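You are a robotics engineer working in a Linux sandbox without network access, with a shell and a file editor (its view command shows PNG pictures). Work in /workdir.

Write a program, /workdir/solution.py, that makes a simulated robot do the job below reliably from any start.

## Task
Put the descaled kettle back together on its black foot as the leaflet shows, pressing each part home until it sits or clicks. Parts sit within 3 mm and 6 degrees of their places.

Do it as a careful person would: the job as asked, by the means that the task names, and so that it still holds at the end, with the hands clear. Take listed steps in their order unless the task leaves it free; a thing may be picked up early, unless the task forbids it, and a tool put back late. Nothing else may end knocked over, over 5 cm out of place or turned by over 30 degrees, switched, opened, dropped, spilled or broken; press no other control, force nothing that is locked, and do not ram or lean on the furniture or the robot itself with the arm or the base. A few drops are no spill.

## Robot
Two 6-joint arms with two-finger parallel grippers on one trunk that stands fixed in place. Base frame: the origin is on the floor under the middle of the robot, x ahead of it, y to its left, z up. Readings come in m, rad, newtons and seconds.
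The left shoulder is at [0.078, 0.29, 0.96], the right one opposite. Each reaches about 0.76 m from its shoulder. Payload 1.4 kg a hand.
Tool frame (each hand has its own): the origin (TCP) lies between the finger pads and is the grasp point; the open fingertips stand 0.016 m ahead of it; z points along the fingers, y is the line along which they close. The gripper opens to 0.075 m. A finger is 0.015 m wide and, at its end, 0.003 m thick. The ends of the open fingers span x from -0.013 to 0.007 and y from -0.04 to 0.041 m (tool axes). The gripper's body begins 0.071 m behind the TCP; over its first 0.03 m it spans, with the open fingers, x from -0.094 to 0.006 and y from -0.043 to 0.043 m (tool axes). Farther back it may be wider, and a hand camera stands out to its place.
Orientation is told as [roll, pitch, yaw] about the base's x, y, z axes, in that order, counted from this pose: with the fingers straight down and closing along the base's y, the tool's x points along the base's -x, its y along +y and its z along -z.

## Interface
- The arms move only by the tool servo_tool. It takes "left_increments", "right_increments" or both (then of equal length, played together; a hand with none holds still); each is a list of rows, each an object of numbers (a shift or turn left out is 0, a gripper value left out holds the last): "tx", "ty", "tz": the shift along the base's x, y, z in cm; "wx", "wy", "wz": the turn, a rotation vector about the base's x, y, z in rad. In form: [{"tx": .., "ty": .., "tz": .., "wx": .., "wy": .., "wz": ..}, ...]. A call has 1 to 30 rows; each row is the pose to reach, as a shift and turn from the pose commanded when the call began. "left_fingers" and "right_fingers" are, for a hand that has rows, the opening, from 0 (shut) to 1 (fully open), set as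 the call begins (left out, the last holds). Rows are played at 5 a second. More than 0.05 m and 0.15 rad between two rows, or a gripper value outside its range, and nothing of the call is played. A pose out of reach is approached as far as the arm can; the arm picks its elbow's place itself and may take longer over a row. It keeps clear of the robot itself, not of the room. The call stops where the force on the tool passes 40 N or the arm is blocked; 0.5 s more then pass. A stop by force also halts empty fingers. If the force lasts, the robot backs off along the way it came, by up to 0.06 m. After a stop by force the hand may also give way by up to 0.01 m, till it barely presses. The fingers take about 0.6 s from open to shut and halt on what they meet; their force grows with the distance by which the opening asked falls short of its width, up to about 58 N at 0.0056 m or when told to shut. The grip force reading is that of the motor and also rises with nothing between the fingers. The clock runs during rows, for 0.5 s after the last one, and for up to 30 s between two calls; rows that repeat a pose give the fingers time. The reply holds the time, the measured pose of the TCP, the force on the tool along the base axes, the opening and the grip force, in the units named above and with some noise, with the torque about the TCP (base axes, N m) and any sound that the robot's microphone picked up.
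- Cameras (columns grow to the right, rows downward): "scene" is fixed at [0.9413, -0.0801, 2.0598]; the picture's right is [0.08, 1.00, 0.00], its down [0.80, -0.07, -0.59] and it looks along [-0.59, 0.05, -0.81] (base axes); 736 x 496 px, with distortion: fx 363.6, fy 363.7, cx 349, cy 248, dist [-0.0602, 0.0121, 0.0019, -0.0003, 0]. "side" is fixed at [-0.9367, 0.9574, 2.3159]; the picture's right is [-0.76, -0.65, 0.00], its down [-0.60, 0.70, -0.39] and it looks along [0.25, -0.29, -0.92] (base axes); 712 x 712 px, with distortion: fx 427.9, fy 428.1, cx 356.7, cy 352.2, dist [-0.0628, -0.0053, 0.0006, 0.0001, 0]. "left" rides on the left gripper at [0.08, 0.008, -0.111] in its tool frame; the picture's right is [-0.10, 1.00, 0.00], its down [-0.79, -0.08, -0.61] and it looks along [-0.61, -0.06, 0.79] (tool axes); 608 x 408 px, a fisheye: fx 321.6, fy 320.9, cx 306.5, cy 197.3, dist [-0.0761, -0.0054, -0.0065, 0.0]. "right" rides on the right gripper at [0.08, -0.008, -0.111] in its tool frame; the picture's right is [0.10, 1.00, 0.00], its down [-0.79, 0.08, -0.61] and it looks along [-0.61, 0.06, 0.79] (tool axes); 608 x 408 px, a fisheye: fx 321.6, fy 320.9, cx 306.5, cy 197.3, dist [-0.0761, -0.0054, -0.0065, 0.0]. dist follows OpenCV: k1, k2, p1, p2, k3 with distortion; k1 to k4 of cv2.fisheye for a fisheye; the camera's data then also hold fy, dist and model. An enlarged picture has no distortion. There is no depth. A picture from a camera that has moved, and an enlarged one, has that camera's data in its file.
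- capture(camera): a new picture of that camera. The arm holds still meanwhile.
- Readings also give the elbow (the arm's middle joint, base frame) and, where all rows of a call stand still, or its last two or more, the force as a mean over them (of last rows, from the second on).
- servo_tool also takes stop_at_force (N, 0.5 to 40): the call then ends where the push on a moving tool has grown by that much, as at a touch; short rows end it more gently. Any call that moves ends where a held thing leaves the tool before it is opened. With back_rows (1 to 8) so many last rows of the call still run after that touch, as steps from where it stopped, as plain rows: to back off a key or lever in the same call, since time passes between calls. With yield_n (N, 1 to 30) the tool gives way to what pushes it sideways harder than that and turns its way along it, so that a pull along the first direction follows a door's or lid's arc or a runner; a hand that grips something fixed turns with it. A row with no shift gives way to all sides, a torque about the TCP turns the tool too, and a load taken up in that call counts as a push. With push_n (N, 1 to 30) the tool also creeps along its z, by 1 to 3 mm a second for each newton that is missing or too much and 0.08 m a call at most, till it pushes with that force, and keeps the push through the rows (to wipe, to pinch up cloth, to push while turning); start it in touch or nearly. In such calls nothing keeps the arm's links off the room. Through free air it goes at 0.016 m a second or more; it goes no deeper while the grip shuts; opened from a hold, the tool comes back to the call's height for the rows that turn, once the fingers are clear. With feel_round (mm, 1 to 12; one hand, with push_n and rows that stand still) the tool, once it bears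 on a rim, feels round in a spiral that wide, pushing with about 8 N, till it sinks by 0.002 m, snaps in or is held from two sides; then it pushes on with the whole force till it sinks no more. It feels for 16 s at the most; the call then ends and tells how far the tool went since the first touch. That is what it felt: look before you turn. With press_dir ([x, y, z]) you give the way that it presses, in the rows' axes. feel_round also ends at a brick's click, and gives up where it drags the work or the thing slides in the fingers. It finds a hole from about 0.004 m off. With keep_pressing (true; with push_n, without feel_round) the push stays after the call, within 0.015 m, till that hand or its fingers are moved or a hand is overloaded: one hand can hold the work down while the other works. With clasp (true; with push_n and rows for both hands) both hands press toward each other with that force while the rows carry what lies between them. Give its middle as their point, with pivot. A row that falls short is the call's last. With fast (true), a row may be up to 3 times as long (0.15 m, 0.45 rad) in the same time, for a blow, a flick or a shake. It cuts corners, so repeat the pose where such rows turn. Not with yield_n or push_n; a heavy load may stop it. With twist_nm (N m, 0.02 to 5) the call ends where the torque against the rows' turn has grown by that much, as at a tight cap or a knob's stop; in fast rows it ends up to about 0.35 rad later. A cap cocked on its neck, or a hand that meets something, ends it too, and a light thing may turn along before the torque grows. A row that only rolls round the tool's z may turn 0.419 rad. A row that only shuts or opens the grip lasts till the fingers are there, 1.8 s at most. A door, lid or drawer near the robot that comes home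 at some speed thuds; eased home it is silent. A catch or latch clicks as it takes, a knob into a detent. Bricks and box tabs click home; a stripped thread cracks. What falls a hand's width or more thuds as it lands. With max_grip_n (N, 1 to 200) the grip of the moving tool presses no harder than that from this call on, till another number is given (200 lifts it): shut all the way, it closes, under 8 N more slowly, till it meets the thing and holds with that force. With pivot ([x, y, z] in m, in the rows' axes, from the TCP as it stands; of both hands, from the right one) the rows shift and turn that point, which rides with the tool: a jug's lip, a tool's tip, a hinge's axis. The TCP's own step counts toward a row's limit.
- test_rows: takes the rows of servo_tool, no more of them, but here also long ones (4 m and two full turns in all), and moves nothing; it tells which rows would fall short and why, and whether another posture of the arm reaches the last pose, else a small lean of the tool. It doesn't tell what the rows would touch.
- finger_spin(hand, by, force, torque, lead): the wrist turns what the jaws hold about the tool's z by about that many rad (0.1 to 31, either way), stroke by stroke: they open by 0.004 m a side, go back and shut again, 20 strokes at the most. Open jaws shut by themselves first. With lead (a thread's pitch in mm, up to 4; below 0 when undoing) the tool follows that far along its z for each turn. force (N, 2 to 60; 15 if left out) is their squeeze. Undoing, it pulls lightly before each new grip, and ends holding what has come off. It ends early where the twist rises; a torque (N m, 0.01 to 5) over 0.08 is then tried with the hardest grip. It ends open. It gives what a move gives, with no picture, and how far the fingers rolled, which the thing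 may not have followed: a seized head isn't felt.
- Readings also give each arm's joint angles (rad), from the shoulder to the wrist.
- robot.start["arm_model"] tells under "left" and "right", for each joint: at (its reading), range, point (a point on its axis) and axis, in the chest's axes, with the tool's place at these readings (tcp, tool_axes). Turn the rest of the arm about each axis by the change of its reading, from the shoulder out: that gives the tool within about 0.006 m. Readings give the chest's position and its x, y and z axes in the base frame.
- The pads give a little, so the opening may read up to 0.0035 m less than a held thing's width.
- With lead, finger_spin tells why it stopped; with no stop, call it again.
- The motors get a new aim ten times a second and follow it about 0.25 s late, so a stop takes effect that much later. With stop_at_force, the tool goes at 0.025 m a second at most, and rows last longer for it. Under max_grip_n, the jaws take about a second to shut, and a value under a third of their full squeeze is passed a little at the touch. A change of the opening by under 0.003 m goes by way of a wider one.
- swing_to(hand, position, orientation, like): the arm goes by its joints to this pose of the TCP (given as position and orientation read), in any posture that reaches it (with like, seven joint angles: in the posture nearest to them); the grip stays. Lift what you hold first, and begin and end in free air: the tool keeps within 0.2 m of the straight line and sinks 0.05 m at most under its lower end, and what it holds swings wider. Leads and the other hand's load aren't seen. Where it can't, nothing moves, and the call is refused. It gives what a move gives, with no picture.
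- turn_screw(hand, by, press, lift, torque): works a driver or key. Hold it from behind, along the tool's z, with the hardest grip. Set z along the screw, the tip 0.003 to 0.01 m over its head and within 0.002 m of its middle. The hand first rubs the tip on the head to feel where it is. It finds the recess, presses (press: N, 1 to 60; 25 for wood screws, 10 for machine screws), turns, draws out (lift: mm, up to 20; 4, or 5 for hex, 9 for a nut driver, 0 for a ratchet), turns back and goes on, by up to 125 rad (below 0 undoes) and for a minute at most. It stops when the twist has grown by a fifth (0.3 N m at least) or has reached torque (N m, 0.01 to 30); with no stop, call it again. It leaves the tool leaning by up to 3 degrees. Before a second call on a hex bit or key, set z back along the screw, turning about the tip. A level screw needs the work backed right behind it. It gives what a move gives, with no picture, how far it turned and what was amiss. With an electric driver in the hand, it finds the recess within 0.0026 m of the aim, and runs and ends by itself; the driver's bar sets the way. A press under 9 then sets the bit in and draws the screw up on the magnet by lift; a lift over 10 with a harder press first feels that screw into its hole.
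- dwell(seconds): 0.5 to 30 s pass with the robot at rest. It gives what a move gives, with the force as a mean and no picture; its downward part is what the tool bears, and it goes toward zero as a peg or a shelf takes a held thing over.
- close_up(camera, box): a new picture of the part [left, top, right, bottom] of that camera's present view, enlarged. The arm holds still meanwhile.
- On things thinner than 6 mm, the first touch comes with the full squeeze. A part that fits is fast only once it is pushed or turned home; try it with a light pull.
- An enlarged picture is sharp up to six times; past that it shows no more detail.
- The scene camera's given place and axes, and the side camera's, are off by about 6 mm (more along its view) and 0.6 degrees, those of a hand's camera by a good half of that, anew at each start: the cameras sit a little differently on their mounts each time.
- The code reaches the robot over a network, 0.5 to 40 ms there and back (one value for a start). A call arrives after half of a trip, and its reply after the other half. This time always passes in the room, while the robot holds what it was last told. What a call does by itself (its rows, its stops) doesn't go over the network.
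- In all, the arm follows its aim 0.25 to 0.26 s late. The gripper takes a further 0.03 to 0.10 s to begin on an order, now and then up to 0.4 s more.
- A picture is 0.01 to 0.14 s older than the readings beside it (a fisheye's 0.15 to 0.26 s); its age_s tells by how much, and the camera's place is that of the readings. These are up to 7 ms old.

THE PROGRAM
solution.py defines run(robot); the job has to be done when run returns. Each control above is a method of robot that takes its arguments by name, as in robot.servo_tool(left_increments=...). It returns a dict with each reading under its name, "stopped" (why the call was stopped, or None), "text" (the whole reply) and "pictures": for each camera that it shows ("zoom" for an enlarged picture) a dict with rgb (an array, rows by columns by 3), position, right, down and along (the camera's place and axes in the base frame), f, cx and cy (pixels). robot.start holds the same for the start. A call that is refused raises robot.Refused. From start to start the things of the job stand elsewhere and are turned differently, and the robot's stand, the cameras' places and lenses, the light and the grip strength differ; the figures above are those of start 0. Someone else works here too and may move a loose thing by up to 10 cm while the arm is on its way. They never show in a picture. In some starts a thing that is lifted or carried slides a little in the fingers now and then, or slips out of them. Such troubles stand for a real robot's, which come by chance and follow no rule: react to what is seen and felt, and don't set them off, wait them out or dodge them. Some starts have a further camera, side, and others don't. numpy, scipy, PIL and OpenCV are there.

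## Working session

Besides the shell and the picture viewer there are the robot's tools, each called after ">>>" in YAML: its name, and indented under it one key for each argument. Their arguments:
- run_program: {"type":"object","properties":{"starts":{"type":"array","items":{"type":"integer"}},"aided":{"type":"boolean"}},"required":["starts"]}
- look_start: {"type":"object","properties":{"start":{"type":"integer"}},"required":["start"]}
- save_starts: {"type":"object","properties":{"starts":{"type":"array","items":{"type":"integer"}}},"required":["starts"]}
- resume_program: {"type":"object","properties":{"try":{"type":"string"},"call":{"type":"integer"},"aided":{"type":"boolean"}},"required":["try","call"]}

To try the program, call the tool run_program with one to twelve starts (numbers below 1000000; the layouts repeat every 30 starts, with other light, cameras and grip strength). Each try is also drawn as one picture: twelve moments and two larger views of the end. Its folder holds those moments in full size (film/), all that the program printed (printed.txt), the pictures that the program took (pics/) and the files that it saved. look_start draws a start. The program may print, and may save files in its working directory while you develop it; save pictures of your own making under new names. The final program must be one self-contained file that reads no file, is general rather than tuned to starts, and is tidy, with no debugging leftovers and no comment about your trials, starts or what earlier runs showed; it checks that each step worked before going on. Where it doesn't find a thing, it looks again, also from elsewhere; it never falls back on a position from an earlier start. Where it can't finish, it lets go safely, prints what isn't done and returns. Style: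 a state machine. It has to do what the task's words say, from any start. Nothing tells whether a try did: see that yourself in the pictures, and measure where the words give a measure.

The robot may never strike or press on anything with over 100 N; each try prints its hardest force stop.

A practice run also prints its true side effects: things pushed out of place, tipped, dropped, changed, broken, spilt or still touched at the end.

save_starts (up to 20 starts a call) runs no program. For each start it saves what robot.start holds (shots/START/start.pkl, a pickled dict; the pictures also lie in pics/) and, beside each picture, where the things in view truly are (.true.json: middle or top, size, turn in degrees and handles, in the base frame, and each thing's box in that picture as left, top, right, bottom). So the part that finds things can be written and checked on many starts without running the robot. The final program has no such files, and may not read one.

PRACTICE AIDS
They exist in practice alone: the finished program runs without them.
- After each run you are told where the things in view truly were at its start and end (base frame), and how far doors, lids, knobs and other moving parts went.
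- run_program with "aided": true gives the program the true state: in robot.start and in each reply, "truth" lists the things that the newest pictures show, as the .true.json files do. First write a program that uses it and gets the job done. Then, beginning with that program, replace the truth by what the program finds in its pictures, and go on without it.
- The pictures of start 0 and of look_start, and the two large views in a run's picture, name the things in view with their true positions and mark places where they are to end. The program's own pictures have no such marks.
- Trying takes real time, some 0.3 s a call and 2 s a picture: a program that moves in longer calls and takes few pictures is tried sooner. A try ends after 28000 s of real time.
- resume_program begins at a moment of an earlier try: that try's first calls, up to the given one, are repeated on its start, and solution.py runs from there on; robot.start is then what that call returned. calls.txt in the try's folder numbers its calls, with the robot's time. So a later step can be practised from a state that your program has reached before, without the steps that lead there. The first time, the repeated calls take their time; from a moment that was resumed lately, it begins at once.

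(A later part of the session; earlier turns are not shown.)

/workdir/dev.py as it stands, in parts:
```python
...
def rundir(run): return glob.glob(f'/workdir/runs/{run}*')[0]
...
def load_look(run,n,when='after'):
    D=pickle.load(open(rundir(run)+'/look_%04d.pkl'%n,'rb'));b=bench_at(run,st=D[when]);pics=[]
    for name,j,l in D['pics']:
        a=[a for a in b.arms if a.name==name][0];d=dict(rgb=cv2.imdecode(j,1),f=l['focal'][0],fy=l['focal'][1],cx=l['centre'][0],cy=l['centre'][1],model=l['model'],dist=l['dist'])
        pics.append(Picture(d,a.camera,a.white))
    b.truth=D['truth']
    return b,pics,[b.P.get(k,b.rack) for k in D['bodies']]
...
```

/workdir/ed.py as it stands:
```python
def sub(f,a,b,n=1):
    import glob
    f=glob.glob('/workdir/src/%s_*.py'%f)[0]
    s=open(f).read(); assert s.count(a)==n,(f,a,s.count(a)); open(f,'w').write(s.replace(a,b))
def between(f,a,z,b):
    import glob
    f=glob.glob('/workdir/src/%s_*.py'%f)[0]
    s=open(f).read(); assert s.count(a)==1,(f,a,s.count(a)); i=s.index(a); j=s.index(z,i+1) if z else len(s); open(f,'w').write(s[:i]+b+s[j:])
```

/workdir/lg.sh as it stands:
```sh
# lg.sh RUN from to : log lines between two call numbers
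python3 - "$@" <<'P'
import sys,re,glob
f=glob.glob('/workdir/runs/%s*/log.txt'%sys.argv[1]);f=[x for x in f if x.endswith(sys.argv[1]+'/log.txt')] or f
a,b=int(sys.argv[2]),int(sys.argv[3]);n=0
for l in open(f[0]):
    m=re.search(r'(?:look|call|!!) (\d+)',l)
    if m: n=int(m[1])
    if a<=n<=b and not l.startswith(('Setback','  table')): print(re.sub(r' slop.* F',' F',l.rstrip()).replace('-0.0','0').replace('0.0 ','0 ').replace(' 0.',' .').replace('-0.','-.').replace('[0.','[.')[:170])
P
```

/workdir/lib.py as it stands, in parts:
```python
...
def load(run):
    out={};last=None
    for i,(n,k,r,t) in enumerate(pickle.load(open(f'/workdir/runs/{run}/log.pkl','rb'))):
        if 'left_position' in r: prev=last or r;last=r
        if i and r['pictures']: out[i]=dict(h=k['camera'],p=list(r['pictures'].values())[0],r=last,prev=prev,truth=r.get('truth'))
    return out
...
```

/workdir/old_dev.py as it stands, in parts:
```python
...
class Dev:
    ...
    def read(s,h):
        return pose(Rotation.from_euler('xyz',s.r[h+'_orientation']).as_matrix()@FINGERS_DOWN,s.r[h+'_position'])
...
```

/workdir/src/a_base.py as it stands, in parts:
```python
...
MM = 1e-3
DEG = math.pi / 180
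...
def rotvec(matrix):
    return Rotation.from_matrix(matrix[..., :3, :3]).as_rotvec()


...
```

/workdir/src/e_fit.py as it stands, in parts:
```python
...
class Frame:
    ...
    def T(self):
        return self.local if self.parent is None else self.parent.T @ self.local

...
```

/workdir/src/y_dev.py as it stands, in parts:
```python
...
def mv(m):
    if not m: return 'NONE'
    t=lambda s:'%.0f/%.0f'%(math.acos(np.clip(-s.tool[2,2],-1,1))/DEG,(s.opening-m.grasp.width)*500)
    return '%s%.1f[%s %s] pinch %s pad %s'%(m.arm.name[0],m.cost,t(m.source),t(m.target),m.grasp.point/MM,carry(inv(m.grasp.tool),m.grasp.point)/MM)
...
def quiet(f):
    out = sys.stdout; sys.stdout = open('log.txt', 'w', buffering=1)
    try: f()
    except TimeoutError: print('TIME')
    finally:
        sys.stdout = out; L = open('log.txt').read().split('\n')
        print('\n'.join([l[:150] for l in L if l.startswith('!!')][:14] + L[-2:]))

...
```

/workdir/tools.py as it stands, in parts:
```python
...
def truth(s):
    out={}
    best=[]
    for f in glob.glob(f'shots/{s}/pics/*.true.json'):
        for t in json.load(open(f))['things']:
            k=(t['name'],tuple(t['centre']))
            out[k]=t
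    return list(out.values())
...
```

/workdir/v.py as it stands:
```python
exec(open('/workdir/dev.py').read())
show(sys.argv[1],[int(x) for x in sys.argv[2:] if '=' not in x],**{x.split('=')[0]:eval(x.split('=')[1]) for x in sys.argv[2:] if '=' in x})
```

```bash
cd /workdir; sed -i "s|t=lambda s:'%.0f/%.0f'|t=lambda s:s and '%.0f/%.0f'|" src/y_dev.py dev.py
python3 - <<'P'
from ed import *
sub('y',"    except TimeoutError: print('TIME')\n","    except TimeoutError: print('TIME')\n    except Exception: print('!! CRASH', traceback.format_exc()[-700:])\n")
P
echo S0; sh lg.sh 020_start0 96 140; sh lg.sh 020_start0 186 196;  sh lg.sh 020_start0 228 390
```

```text
S0
  look 99 .55 held d [.1 -.4 -1.9] [.8 -.2 .5] F -3.7
  look 102 .51 held d [0 0 .0] [0 0 0] F -.1
  bear 1: Fz 4.0 short [.1 0 3.2]
  look 107 .64 .88 .72 .00 free d [2.8 .1 .1] [-.2 0 -.2] F -1.1
== CHOOSE jug  call 107  t 215 cpu 33
jug l0.4[10/7 10/4] pinch [ 39.74  39.74 116.  ] pad [-6.  .  2.] from [.45 .22 .75] to [ .4  02  .78] rise 26 call 109
  look 112 .08 .36 .74 .54 free d [0 -1.4 0] [-.1 1.4 -1.3] F 1.4
!! 112 the jug is not where it was thought to be < take take _see_around
== RECOVER jug  call 112  t 226 cpu 34
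  look 116 .04 .76 .30 .00 .00 .00 .00 .00 .41 .00 .47 .00 .00 .21 .00 .00 .82 free d [0 0 .0] [0 0 .0] F -.6
  look 116 .11 free d [0 -.1 6.7] [-1.4 -1.0 -1.0] F -.6
  look 119 .06 .78 .47 .00 .00 .00 .00 .00 .00 .00 .12 .91 .00 .00 .00 .00 .94 free d [0 0 .0] [0 0 .0] F -.2
  look 119 .17 free d [.2 .1 .9] [.6 .7 1.1] F -.2
  search jug 2 .29 (array([.46, .42, .79]), array([ .25,  .97, 05])) call 119
  search jug 1 .51 (array([.48, .27, .88]), array([ ., -., -1.])) call 131
== CHOOSE jug  call 131  t 258 cpu 46
heating plate l2.0[43/7 45/7] pinch [ .  . 18.] pad [-1.  .  7.] from [.61 .35 .75] to [.6  .03 .74] rise 22 call 133
  look 135 .70 .33 .00 .61 .50 free d [-3.1 -6.5 3.7] [-.3 2.1 -.2] F .5
!! 135 the heating plate lies otherwise than was thought < take take
== RECOVER jug  call 135  t 277 cpu 54
== CHOOSE jug  call 136  t 284 cpu 54
heating plate l2.6[40/7 45/7] pinch [ .  . 18.] pad [ .  . 11.] from [.6  .34 .76] to [.6  .03 .74] rise 22 call 138
  look 140 .75 .38 .00 .00 .59 free d [-1.2 2.8 1.1] [.2 0 0] F .7
  search jug 1 .74 (array([.47, .25, .75]), array([., ., 1.])) call 189
== CHOOSE jug  call 189  t 391 cpu 77
jug l0.4[10/7 10/4] pinch [ 39.74  39.74 116.  ] pad [-6.  .  2.] from [.47 .25 .75] to [ .4  02  .78] rise 26 call 191
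  look 193 .67 .91 .48 .75 free d [-3.1 4.5 -4.6] [-.2 -.1 -.3] F -.7
!! 193 the jug lies otherwise than was thought < take take
== RECOVER jug  call 193  t 400 cpu 78
== CHOOSE jug  call 194  t 406 cpu 78
jug l0.4[10/7 10/4] pinch [ 39.74  39.74 116.  ] pad [-6.  .  2.] from [.47 .26 .75] to [ .4  02  .78] rise 26 call 196
  look 234 .80 .54 free d [0 .1 .1] [0 .2 .4] MISS [-.3 -.4 .7] [.4 -.1 .1] F -1.9
== CHOOSE handle  call 234  t 481 cpu 85
handle r2.2[43/7 52/4] pinch [ .  . 35.] pad [-.  . 11.] from [ .39 -.29  .76] to [.43 .07 .78] rise 24 call 236
  look 240 .58 .37 .46 .82 .73 .68 .00 free d [-.5 -1.0 0] [.6 -1.7 -1.3] F 1.9
  look 244 .57 free d [.2 .1 .4] [-1.2 .5 .2] F 2.0
  grip 17.4 force 33
  look 250 .56 held d [-.7 .3 -.8] [.5 -.4 -.5] F -3.5
== PUT_IN handle  call 250  t 511 cpu 87
  look 257 .63 .73 .32 held d [1.2 .1 .9] [-.3 .9 .3] MISS [2.8 3.5 29.2] [.6 -2.1 -.5] F 1.6
  look 265 .63 .73 .28 held d [.4 .2 .1] [-.4 .2 0] MISS [.5 -.4 16.9] [-.1 -.1 -.4] F .6
  look 268 .65 .73 .30 held d [0 .2 .0] [-.3 0 .0] MISS [.1 0 16.2] [-.5 .4 -.3] F .2
   [269] heard: snap
  bear 2: Fz 1.9 short [-.6 .3 .2]
  look 271 .61 .73 .25 held d [0 -.1 .1] [0 -.1 .2] MISS [-1.1 -.3 .7] [.4 .1 .6] F 1.9
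== PRESS handle  call 273  t 562 cpu 93
  look 275 .69 .71 .28 free d [1.2 .1 .7] [0 .2 -.2] MISS [-.7 .9 1.4] [.2 .2 .4] F -1.9
  bear 10: Fz 10.6 short [5.0 10.5 -2.0]
  look 284 .66 .74 .57 free d [-.5 0 -.3] [.2 -.1 -.2] MISS [-.9 .4 1.1] [.4 .3 .1] F -1.5
   [287] heard: pop
  bear 16: Fz 15.5 short [4.8 11.9 -5.7]
  look 290 .65 .73 .57 free d [-.1 0 .3] [0 0 -.1] MISS [-.9 .4 1.4] [.4 .3 .0] F -1.4
  bear 24: Fz 22.8 short [1.2 10.9 -11.0]
  look 296 .65 .74 .56 free d [.1 -.1 -.1] [0 -.1 0] MISS [-.8 .5 1.3] [.5 .2 .0] F -1.7
== CHOOSE switch block  call 296  t 603 cpu 98
switch block r1.0[10/7 10/7] pinch [ .   .  16.5] pad [-1.  .  7.] from [ .48 -.25  .75] to [ .37 -.15  .74] rise 22 call 298
  look 302 .90 .81 .00 .68 .77 .33 .63 .74 .98 free d [0 0 0] [-.1 -.1 .3] F 1.8
  look 303 .74 free d [-.4 .2 0] [.3 0 -.2] F 1.8
  look 306 .74 free d [0 -.8 .1] [-.1 0 -.2] F .6
  grip 41.8 force 34
  look 312 .69 held d [.2 .4 -.3] [-.9 .3 .1] F -2.2
  look 316 .79 held d [0 .1 .0] [-.3 -.1 -.2] F 1.8
  bear 1: Fz 3.8 short [-1.0 -1.7 1.1]
  look 321 .68 .05 .39 .89 .88 .36 .00 free d [.5 .8 .2] [-1.1 -.4 -.1] F -1.8
== CHOOSE switch block  call 321  t 663 cpu 107
switch block r1.5[27/7 27/4] pinch [ .   .  16.5] pad [ .  . 11.] from [ .37 -.15  .74] to [.43 .06 .89] rise 19 call 323
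  look 325 .61 .60 .54 .62 .58 .68 .91 free d [.6 -.1 -.1] [.3 .4 -.2] F -.7
  look 326 .67 free d [.2 .5 .2] [.6 0 .3] F -.7
  look 329 .62 free d [-.1 -.2 .0] [0 0 .0] F .6
  grip 23.2 force 34
  look 334 .72 held d [-2.8 .1 -1.1] [.2 -.5 -.5] F -2.0
== PUT_IN switch block  call 334  t 682 cpu 108
  look 339 .78 .69 .56 .22 held d [.3 -.1 -.3] [.1 0 .2] MISS [-.8 -.2 16.9] [.4 .3 -1.1] F 1.5
  look 343 .78 .69 .51 .23 held d [0 0 .0] [0 0 0] MISS [.5 .3 14.0] [.4 0 -.3] F -.8
  look 347 .76 .70 .53 .24 held d [0 0 .0] [0 0 0] MISS [-.1 -.6 12.8] [.2 .1 .0] F -.1
  look 350 .78 .72 .52 .25 held d [0 0 .0] [0 0 .0] MISS [-.2 -.1 13.1] [.4 .2 0] F -2.7
  bear 2: Fz 2.7 short [1.0 2.3 -1.0]
  look 353 .80 .55 .49 .28 held d [.1 0 -.2] [-.1 .1 .0] MISS [.7 2.1 .4] [.9 -.6 .4] F 2.7
== PRESS switch block  call 355  t 716 cpu 113
  look 357 .82 .80 .45 .23 free d [-1.9 0 1.4] [.7 .6 .5] MISS [0 .3 1.9] [.6 .3 1.0] F .3
   [361] heard: snap
  bear 10: Fz 8.8 short [2.9 11.7 -4.2]
  look 364 .87 .37 .64 .39 free d [.5 -.1 -2.1] [-.5 .5 .2] MISS [.2 .8 -.2] [-.1 .1 1.1] F -2.4
  look 364 .87 .41 .64 .40 free d [-.1 0 0] [-.1 .1 .1] MISS [.2 .7 -.2] [-.2 0 1.2] F -2.4
== CHOOSE rocker cap  call 364  t 737 cpu 117
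rocker cap r2.9[36/7 33/4] pinch [ .   .  14.3] pad [ 2.5  .  12. ] from [ .57 -.46  .74] to [.44 .07 .91] rise 19 call 366
  look 369 .72 .75 .55 .50 .00 .47 .53 .00 free d [.6 -.9 0] [1.0 1.5 .7] F .8
  look 370 .79 free d [-.5 1.1 -.5] [5.1 5.9 .5] F .8
  look 373 .86 free d [-.7 .6 .3] [2.1 1.8 .2] F 1.6
  grip 17.9 force 34
  look 378 .62 held d [-1.9 .4 .4] [.1 -8.4 .6] F -2.3
== PUT_IN rocker cap  call 378  t 765 cpu 119
  look 383 .76 .86 .44 .29 .00 held d [.6 -.1 -1.1] [-.5 -.7 -.3] MISS [-.4 0 23.2] [1.2 -.7 .9] F -2.3
!! 383 the rocker cap has slid in the fingers < put_in bring _see _check_hold
== RECOVER rocker cap  call 383  t 780 cpu 120
== CHOOSE rocker cap  call 385  t 786 cpu 120
```

```bash
cd /workdir; for s in 1 3 4 5 6 9; do echo "-- $s"; grep -E 'heard|== PUT_IN|== PRESS|bear [0-9]+' runs/020_start$s/log.txt | grep -v 'bear 1:' | sed -E 's/  call.*//; s/ *\[[0-9]+\] heard: /*/; s/  bear /b/; s/: Fz [-0-9.]+ short//; s/== PRESS.*/|/; s/== PUT_IN /\n/' | tr '\n' ' ' | sed 's/  /\n/g'; echo; done; python3 - <<'P'
import pickle,glob
D=pickle.load(open('/workdir/runs/020_start0/look_0290.pkl','rb'));print(D['truth']['kettle handle'])
P
```

```text
-- 1
 control block b2 [-0.6 -0.3 -0.3] | b10 [-1.6 -2.7 -2.2]
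first thermostat *snap b2 [-0.6 -0.4 -0.6] | b10 [-3.0 -1.3 -1.5]
second thermostat b2 [-0.6 -0.8 -0.4] | *snap b10 [-2.6 -2.4 -2.2]
heating plate b2 [-1.6 -0.5 -0.0] | b10 [-1.6 3.1 -2.7]
seal ring b2 [-1.1 -0.2 -0.8] | b10 [-2.4 0.5 -3.2] b10 [-3.2 0.5 -2.3]
jug b2 [-0.7 -3.1 8.5] b8 [-3.4 -7.6 5.1]
jug *snap b2 [-1.0 0.4 -0.5] | b10 [-1.7 0.5 -1.5] b10 [-1.6 -0.6 -0.6] 
-- 3
 jug b2 [0.5 1.1 8.9] b8 [-6.2 -4.2 6.4]

[174] head pan, tilt: [-0.072, 1.051] | heard: snap b2 [-1.0 0.2 -0.6] | b10 [-1.1 0.6 -4.3] b10 [-0.6 1.0 -2.9]
handle b2 [2.3 1.6 8.8]

[246] head pan, tilt: [-0.072, 1.051] | heard: snap b2 [-0.3 0.6 0.1] | b10 [3.4 7.4 -2.0]

[262] head pan, tilt: [-0.072, 1.051] | heard: pop b16 [2.7 12.3 -7.9] b24 [1.0 11.2 -18.3]
switch block b2 [0.3 -0.1 7.5]

[318] head pan, tilt: [-0.072, 1.051] | heard: snap b2 [-0.2 1.2 -0.6] | b10 [0.7 4.3 -2.5] b16 [3.5 13.0 -6.4] b24 [1.5 14.0 -14.9] | b10 [1.5 10.4 -6.0]
lid

[397] head pan, tilt: [-0.072, 1.051] | heard: snap b2 [-0.3 0.3 -0.7]

[400] head pan, tilt: [-0.072, 1.051] | heard: snap | b10 [-1.3 -1.2 -1.6]
knob b2 [-0.2 -0.1 0.7] |

[451] head pan, tilt: [-0.072, 1.051] | heard: snap b10 [-1.2 -1.1 -1.7] 
-- 4
 jug *snap b2 [-1.7 0.3 -0.4] | b10 [-0.8 0.4 -1.8] b10 [-3.2 1.6 -1.5]
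handle *snap b2 [-0.2 -0.3 -0.3] | *pop b10 [6.0 9.3 -0.9] b16 [3.0 8.4 -4.6] b24 [2.4 7.5 -13.1]
switch block b2 [1.4 3.7 -1.4] | *snap b10 [7.5 10.5 -4.4]
rocker cap b2 [2.3 1.2 4.4] b2 [-1.0 2.2 -0.3] | b10 [-0.4 9.2 -4.5] *snap, pop b16 [-0.3 14.2 -8.1] *pop b24 [1.1 16.4 -12.8] *snap
pilot lens 
-- 5
 jug b2 [-0.9 -0.1 0.8] | *snap b10 [-2.0 0.7 -1.6] b10 [2.6 -6.0 -2.0]
steam pipe b2 [0.2 -1.1 -0.6] | b10 [-0.9 -1.9 -1.7] b0 [2.3 0.1 0.6] b0 [-0.8 -0.6 -0.9]
limescale filter b0 [0.1 -0.8 0.6] | b10 [-2.6 -2.4 -1.1]
water gauge b2 [-0.3 -0.7 -1.2] | b10 [5.4 -1.1 -2.0]
lid b2 [0.3 0.5 2.0] *snap | b10 [-1.4 -2.4 0.6] b16 [-1.9 -3.7 -1.8] b24 [-3.2 -4.6 -6.7] | b10 [-0.0 -1.0 0.2] b16 [-1.2 -3.6 -2.4] b24 [-3.6 -3.8 -8.1]
knob *snap b2 [-0.8 0.1 -0.3] 
-- 6
 jug *snap b2 [-1.0 0.6 -0.9] | b10 [5.3 -1.0 -3.2] b10 [-2.4 1.5 -0.6]
steam pipe b2 [0.2 -0.5 -0.7] | b10 [-1.1 -1.1 -2.4]
limescale filter b0 [1.1 3.4 10.2] b0 [0.3 1.9 10.5] b0 [0.4 2.7 10.7] 
-- 9
 jug *snap b2 [0.3 1.2 -0.4] | b10 [-2.7 0.7 -1.3] b10 [-1.9 0.1 -0.8]
handle b2 [0.9 -1.1 8.2] b2 [-0.3 0.6 0.4] | *snap, pop b10 [6.5 12.2 -3.6] b16 [2.3 11.0 -7.9] b24 [-1.4 11.2 -11.6]
switch block b2 [0.6 1.0 7.1] b2 [0.1 2.8 1.6] | *snap b10 [0.9 6.8 -3.6]
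rocker cap b2 [0.9 1.4 -1.7] | b10 [3.4 6.7 -5.4] *snap, pop b16 [4.5 13.3 -9.0]
pilot lens *snap b2 [1.8 2.2 -0.9] | *snap b10 [5.8 9.9 -6.4] *pop, snap, pop b16 [5.4 14.0 -2.5] b24 [4.9 12.5 -14.5] | b10 [3.8 8.5 -3.2] 
{'name': 'kettle handle', 'centre': [0.428, 0.061, 0.842], 'size': [0.046, 0.028, 0.119], 'yaw': 68.0, 'tilt': 0, 'foot_top_z': [0.782, 0.901]}
```

View /workdir/runs/020_start9/film.png

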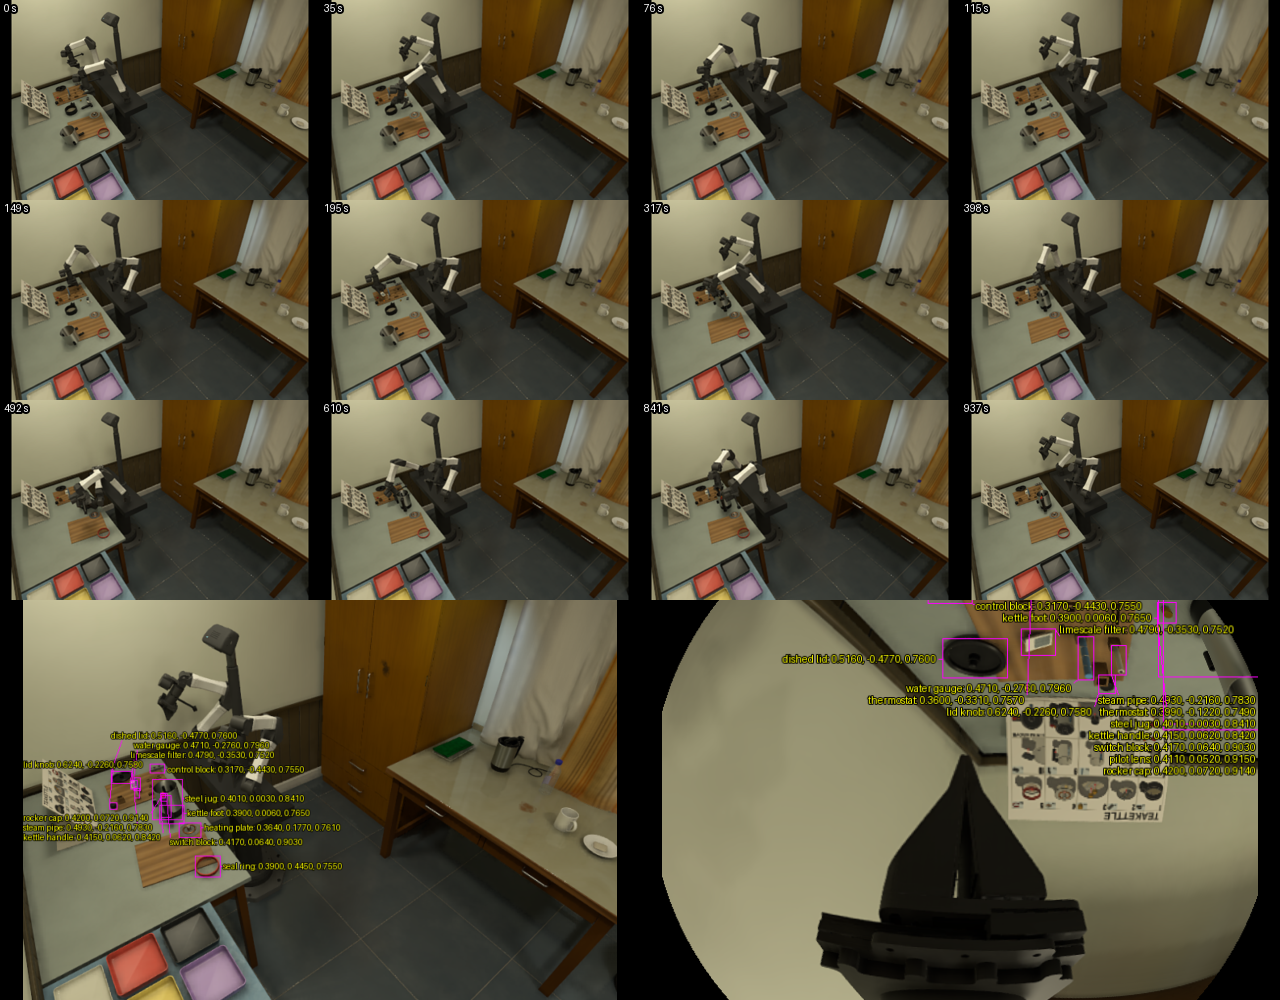

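```bash
cd /workdir; cat > /tmp/t.py <<'P'
exec(open('/workdir/dev.py').read())
import re
for s in (3,4,9):
    run='020_start%d'%s;L=open(rundir(run)+'/log.txt').read()
    ev=[(int(n),h) for n,h in re.findall(r'\[(\d+)\].*heard: (.*)',L)]
    ns=sorted(set(int(n) for n in re.findall(r'look (\d+) .*free.*MISS',L)))
    print('--',s)
    for n,h in sorted(ev+[(n,None) for n in ns],key=lambda x:x[0]):
        if h: print('   ',n,h);continue
        b,p,bod=load_look(run,n)
        print(n,' '.join('%s z%.1f/%.1f'%(x.kind.name,x.local[2,3]/MM-x.seat[2,3]/MM,rotvec(x.local)[1]/DEG) for x in bod[:-1][::-1]),'| abs jug %.1f'%(b.P['jug'].T[2,3]/MM-776),b.truth['steel jug']['foot_top_z'],b.truth['kettle handle']['foot_top_z'])
P
python3 /tmp/t.py
```

```text
-- 3
    174 snap
180 jug z0.1/0.1 | abs jug 1.1 [0.777, 0.902] [0.746, 0.776]
194 jug z0.6/-0.3 | abs jug 1.5 [0.777, 0.902] [0.746, 0.776]
    246 snap
252 jug z0.2/-0.1 handle z1.6/-0.2 | abs jug 1.2 [0.777, 0.902] [0.781, 0.9]
259 jug z0.2/-0.1 handle z1.1/-1.4 | abs jug 1.3 [0.777, 0.902] [0.781, 0.9]
    262 pop
265 jug z0.3/-0.1 handle z1.7/-0.3 | abs jug 1.5 [0.778, 0.903] [0.782, 0.901]
272 jug z0.3/-0.1 handle z1.1/-1.3 | abs jug 1.7 [0.778, 0.903] [0.782, 0.901]
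    318 snap
324 jug z0.4/-0.1 handle z1.2/-0.4 switch z1.3/0.3 | abs jug 2.0 [0.777, 0.902] [0.781, 0.9]
332 jug z0.4/-0.1 handle z1.2/-0.3 switch z2.7/0.1 | abs jug 2.0 [0.778, 0.903] [0.782, 0.901]
339 jug z0.4/-0.1 handle z1.2/-0.3 switch z2.6/0.2 | abs jug 2.1 [0.778, 0.903] [0.782, 0.901]
345 jug z0.4/-0.2 handle z1.2/-0.3 switch z2.7/0.1 | abs jug 2.2 [0.778, 0.903] [0.782, 0.901]
352 jug z0.4/-0.2 handle z1.2/-0.3 switch z-0.1/0.2 | abs jug 2.2 [0.778, 0.903] [0.782, 0.901]
360 jug z0.4/-0.2 handle z1.1/-0.3 switch z-0.2/0.3 | abs jug 2.2 [0.778, 0.903] [0.782, 0.901]
    397 snap
    400 snap
403 jug z0.4/-0.2 lid z0.6/-0.1 | abs jug 1.7 [0.777, 0.902] [0.781, 0.9]
411 jug z0.4/-0.2 lid z0.3/-0.1 | abs jug 1.6 [0.777, 0.902] [0.781, 0.9]
448 jug z0.4/-0.2 lid z0.7/-0.1 knob z1.1/0.1 | abs jug 2.0 [0.777, 0.902] [0.781, 0.9]
    451 snap
454 jug z0.4/-0.1 lid z0.8/-0.1 knob z0.0/0.3 | abs jug 2.1 [0.777, 0.902] [0.781, 0.9]
-- 4
    145 snap
151 jug z0.0/-0.3 | abs jug 1.6 [0.777, 0.902] [0.746, 0.776]
164 jug z-0.1/0.0 | abs jug 1.4 [0.777, 0.902] [0.746, 0.776]
    225 snap
231 jug z-0.3/0.1 handle z1.5/-0.2 | abs jug 1.2 [0.777, 0.902] [0.781, 0.9]
    237 pop
240 jug z-0.2/0.1 handle z1.4/-0.3 | abs jug 1.5 [0.778, 0.903] [0.782, 0.901]
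247 jug z-0.2/0.1 handle z1.3/-0.1 | abs jug 1.5 [0.778, 0.903] [0.782, 0.901]
254 jug z-0.1/0.0 handle z1.2/-0.2 | abs jug 1.6 [0.778, 0.903] [0.782, 0.901]
289 jug z-0.1/0.1 handle z1.2/-0.1 switch z1.8/-0.5 | abs jug 1.7 [0.778, 0.903] [0.782, 0.901]
    292 snap
295 jug z-0.1/0.0 handle z1.2/-0.1 switch z0.6/-0.0 | abs jug 1.8 [0.778, 0.903] [0.782, 0.901]
378 jug z-0.1/-0.0 handle z1.2/-0.1 switch z0.5/-0.2 cap z1.3/0.5 | abs jug 2.0 [0.777, 0.902] [0.781, 0.9]
384 jug z-0.0/-0.0 handle z1.2/-0.1 switch z0.5/-0.2 cap z1.4/0.5 | abs jug 2.1 [0.778, 0.903] [0.782, 0.901]
    387 snap, pop
390 jug z-0.0/-0.0 handle z1.2/-0.1 switch z0.5/-0.2 cap z0.3/0.3 | abs jug 2.2 [0.778, 0.903] [0.782, 0.901]
    393 pop
    394 snap
396 jug z-0.0/-0.0 handle z1.2/-0.1 switch z0.6/-0.2 cap z1.4/1.2 | abs jug 2.2 [0.778, 0.903] [0.782, 0.901]
-- 9
    142 snap
148 jug z0.5/-0.5 | abs jug 1.5 [0.777, 0.902] [0.738, 0.768]
163 jug z0.1/-0.1 | abs jug 1.2 [0.777, 0.902] [0.738, 0.768]
240 jug z-0.3/-0.2 handle z2.5/-0.2 | abs jug 0.6 [0.777, 0.902] [0.782, 0.901]
    244 snap, pop
247 jug z-0.2/-0.2 handle z1.7/-0.2 | abs jug 0.8 [0.778, 0.903] [0.782, 0.901]
254 jug z-0.2/-0.2 handle z1.4/-0.4 | abs jug 0.9 [0.778, 0.903] [0.782, 0.901]
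260 jug z-0.1/-0.2 handle z1.3/-0.4 | abs jug 1.0 [0.778, 0.903] [0.782, 0.901]
319 jug z-0.2/-0.1 handle z1.1/-0.5 switch z1.7/0.4 | abs jug 0.9 [0.778, 0.903] [0.782, 0.901]
    322 snap
325 jug z-0.2/-0.1 handle z1.1/-0.5 switch z0.5/0.6 | abs jug 0.9 [0.778, 0.903] [0.782, 0.901]
359 jug z-0.2/-0.1 handle z1.1/-0.5 switch z0.5/0.4 cap z0.9/-0.2 | abs jug 0.9 [0.778, 0.903] [0.782, 0.901]
366 jug z-0.2/-0.1 handle z1.1/-0.5 switch z0.5/0.3 cap z1.6/1.3 | abs jug 0.9 [0.778, 0.903] [0.782, 0.901]
    371 snap, pop
374 jug z-0.2/-0.1 handle z1.1/-0.5 switch z0.5/0.4 cap z-0.1/1.1 | abs jug 0.9 [0.778, 0.903] [0.782, 0.901]
    399 snap
405 jug z-0.2/-0.1 handle z1.0/-0.5 switch z0.5/0.4 lens z1.0/-2.0 | abs jug 0.8 [0.777, 0.902] [0.781, 0.9]
    408 snap
411 jug z-0.2/-0.1 handle z1.0/-0.5 switch z0.5/0.4 lens z-3.1/3.5 | abs jug 0.7 [0.777, 0.902] [0.781, 0.9]
    414 pop, snap, pop
417 jug z-0.2/-0.1 handle z1.0/-0.5 switch z0.5/0.3 lens z-2.4/4.4 | abs jug 0.6 [0.778, 0.903] [0.782, 0.901]
423 jug z-0.2/-0.1 handle z1.0/-0.5 switch z0.5/0.3 lens z-2.5/4.5 | abs jug 0.5 [0.778, 0.903] [0.782, 0.901]
432 jug z-0.2/-0.1 handle z1.0/-0.5 switch z0.5/0.3 lens z-0.6/1.6 | abs jug 0.5 [0.778, 0.903] [0.782, 0.901]
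438 jug z-0.2/-0.1 handle z1.0/-0.5 switch z0.5/0.3 lens z-0.4/0.7 | abs jug 0.5 [0.778, 0.903] [0.782, 0.901]
```

```bash
cd /workdir; sh lg.sh 020_start1 364 381 | tail -7; sh lg.sh 020_start3 150 176 | tail -11;sh lg.sh 020_start3 228 248 | tail -8; sh lg.sh 020_start9 218 236 | tail -8;  python3 v.py 020_start1 377 380 cols=4 size=420
```

```text
  bear 2: Fz .7 short [-.7 -3.1 8.5]
  look 377 .79 .50 held d [-2.0 4.1 -1.2] [-1.3 -.2 1.8] MISS [.7 -1.3 10.9] [1.6 -.8 -1.4] F .7
  bear 8: Fz 8.5 short [-3.4 -7.6 5.1]
  look 380 .78 .27 held d [-5.5 7.9 -1.5] [-2.3 -.6 3.8] MISS [.9 .5 9.3] [3.1 -.2 -2.7] F 8.5
  look 380 .78 .27 held d [0 0 0] [0 0 .0] MISS [.9 .6 9.3] [3.1 -.2 -2.7] F 8.5
!! 380 the foot is not where it was thought to be < put_in put_in _lower see
== RECOVER jug  call 380  t 703 cpu 86
  look 152 .84 .50 held d [-6.0 -1.4 1.7] [.5 -2.8 -.6] MISS [.7 -.7 10.5] [.8 -2.7 -1.5] F 11.4
  look 155 .85 .55 held d [.1 1.1 .8] [-.6 -.1 .1] MISS [-.2 .7 11.5] [1.4 -2.1 -1.3] F -3.9
  look 159 .83 .67 held d [0 .1 .1] [-.1 0 -.1] MISS [.6 .4 18.9] [-.1 0 .0] F -4.0
  look 167 .83 .59 held d [0 0 .0] [0 0 .1] MISS [-.7 .3 15.7] [-.1 .2 -.3] F -1.1
  look 173 .83 .63 held d [0 0 .0] [0 0 0] MISS [.3 -.5 17.2] [-.3 .1 .1] F -2.0
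   [174] head pan, tilt: [072, 1.051] | heard: snap
  bear 2: Fz 2.1 short [-1.0 .2 -.6]
  look 176 .81 .48 held d [0 -.2 -.2] [.1 0 0] MISS [-.3 .4 .5] [-.2 -.1 .5] F 2.1
  bear 2: Fz 5.2 short [2.3 1.6 8.8]
  look 231 .63 .73 .27 held d [-.2 -.1 .1] [0 -.1 .1] MISS [2.2 1.1 11.5] [-.3 -1.7 1.5] F 5.2
  look 234 .65 .73 .29 held d [.1 .2 -.2] [-.2 0 -.2] MISS [2.9 2.4 15.2] [-1.0 -1.7 1.6] F -4.4
  look 239 .63 .75 .29 held d [.1 0 -.1] [0 0 .0] MISS [.9 -.2 17.3] [.5 -.2 -.1] F .2
  look 245 .66 .76 .30 held d [.1 .2 -.1] [-.2 .1 -.3] MISS [.3 -.1 16.9] [.1 .2 -.1] F 1.1
   [246] head pan, tilt: [072, 1.051] | heard: snap
  bear 2: Fz 4.8 short [-.3 .6 .1]
  look 248 .64 .73 .24 held d [-.2 -.1 -.3] [0 -.2 0] MISS [-.8 .3 1.3] [.1 0 .4] F 4.8
  look 225 .63 .75 .28 held d [.2 0 .1] [0 .1 .1] MISS [1.4 1.4 18.6] [1.2 -.6 .2] F -.6
  look 233 .63 .76 .28 held d [0 .1 0] [0 .1 0] MISS [-.3 -.5 15.4] [.3 .2 .4] F .2
  bear 2: Fz 3.7 short [-.3 .6 .4]
  look 236 .62 .74 .25 held d [-.2 -.1 .2] [-.1 -.1 .1] MISS [-.1 .7 1.5] [.9 -.4 -.2] F 3.7
```

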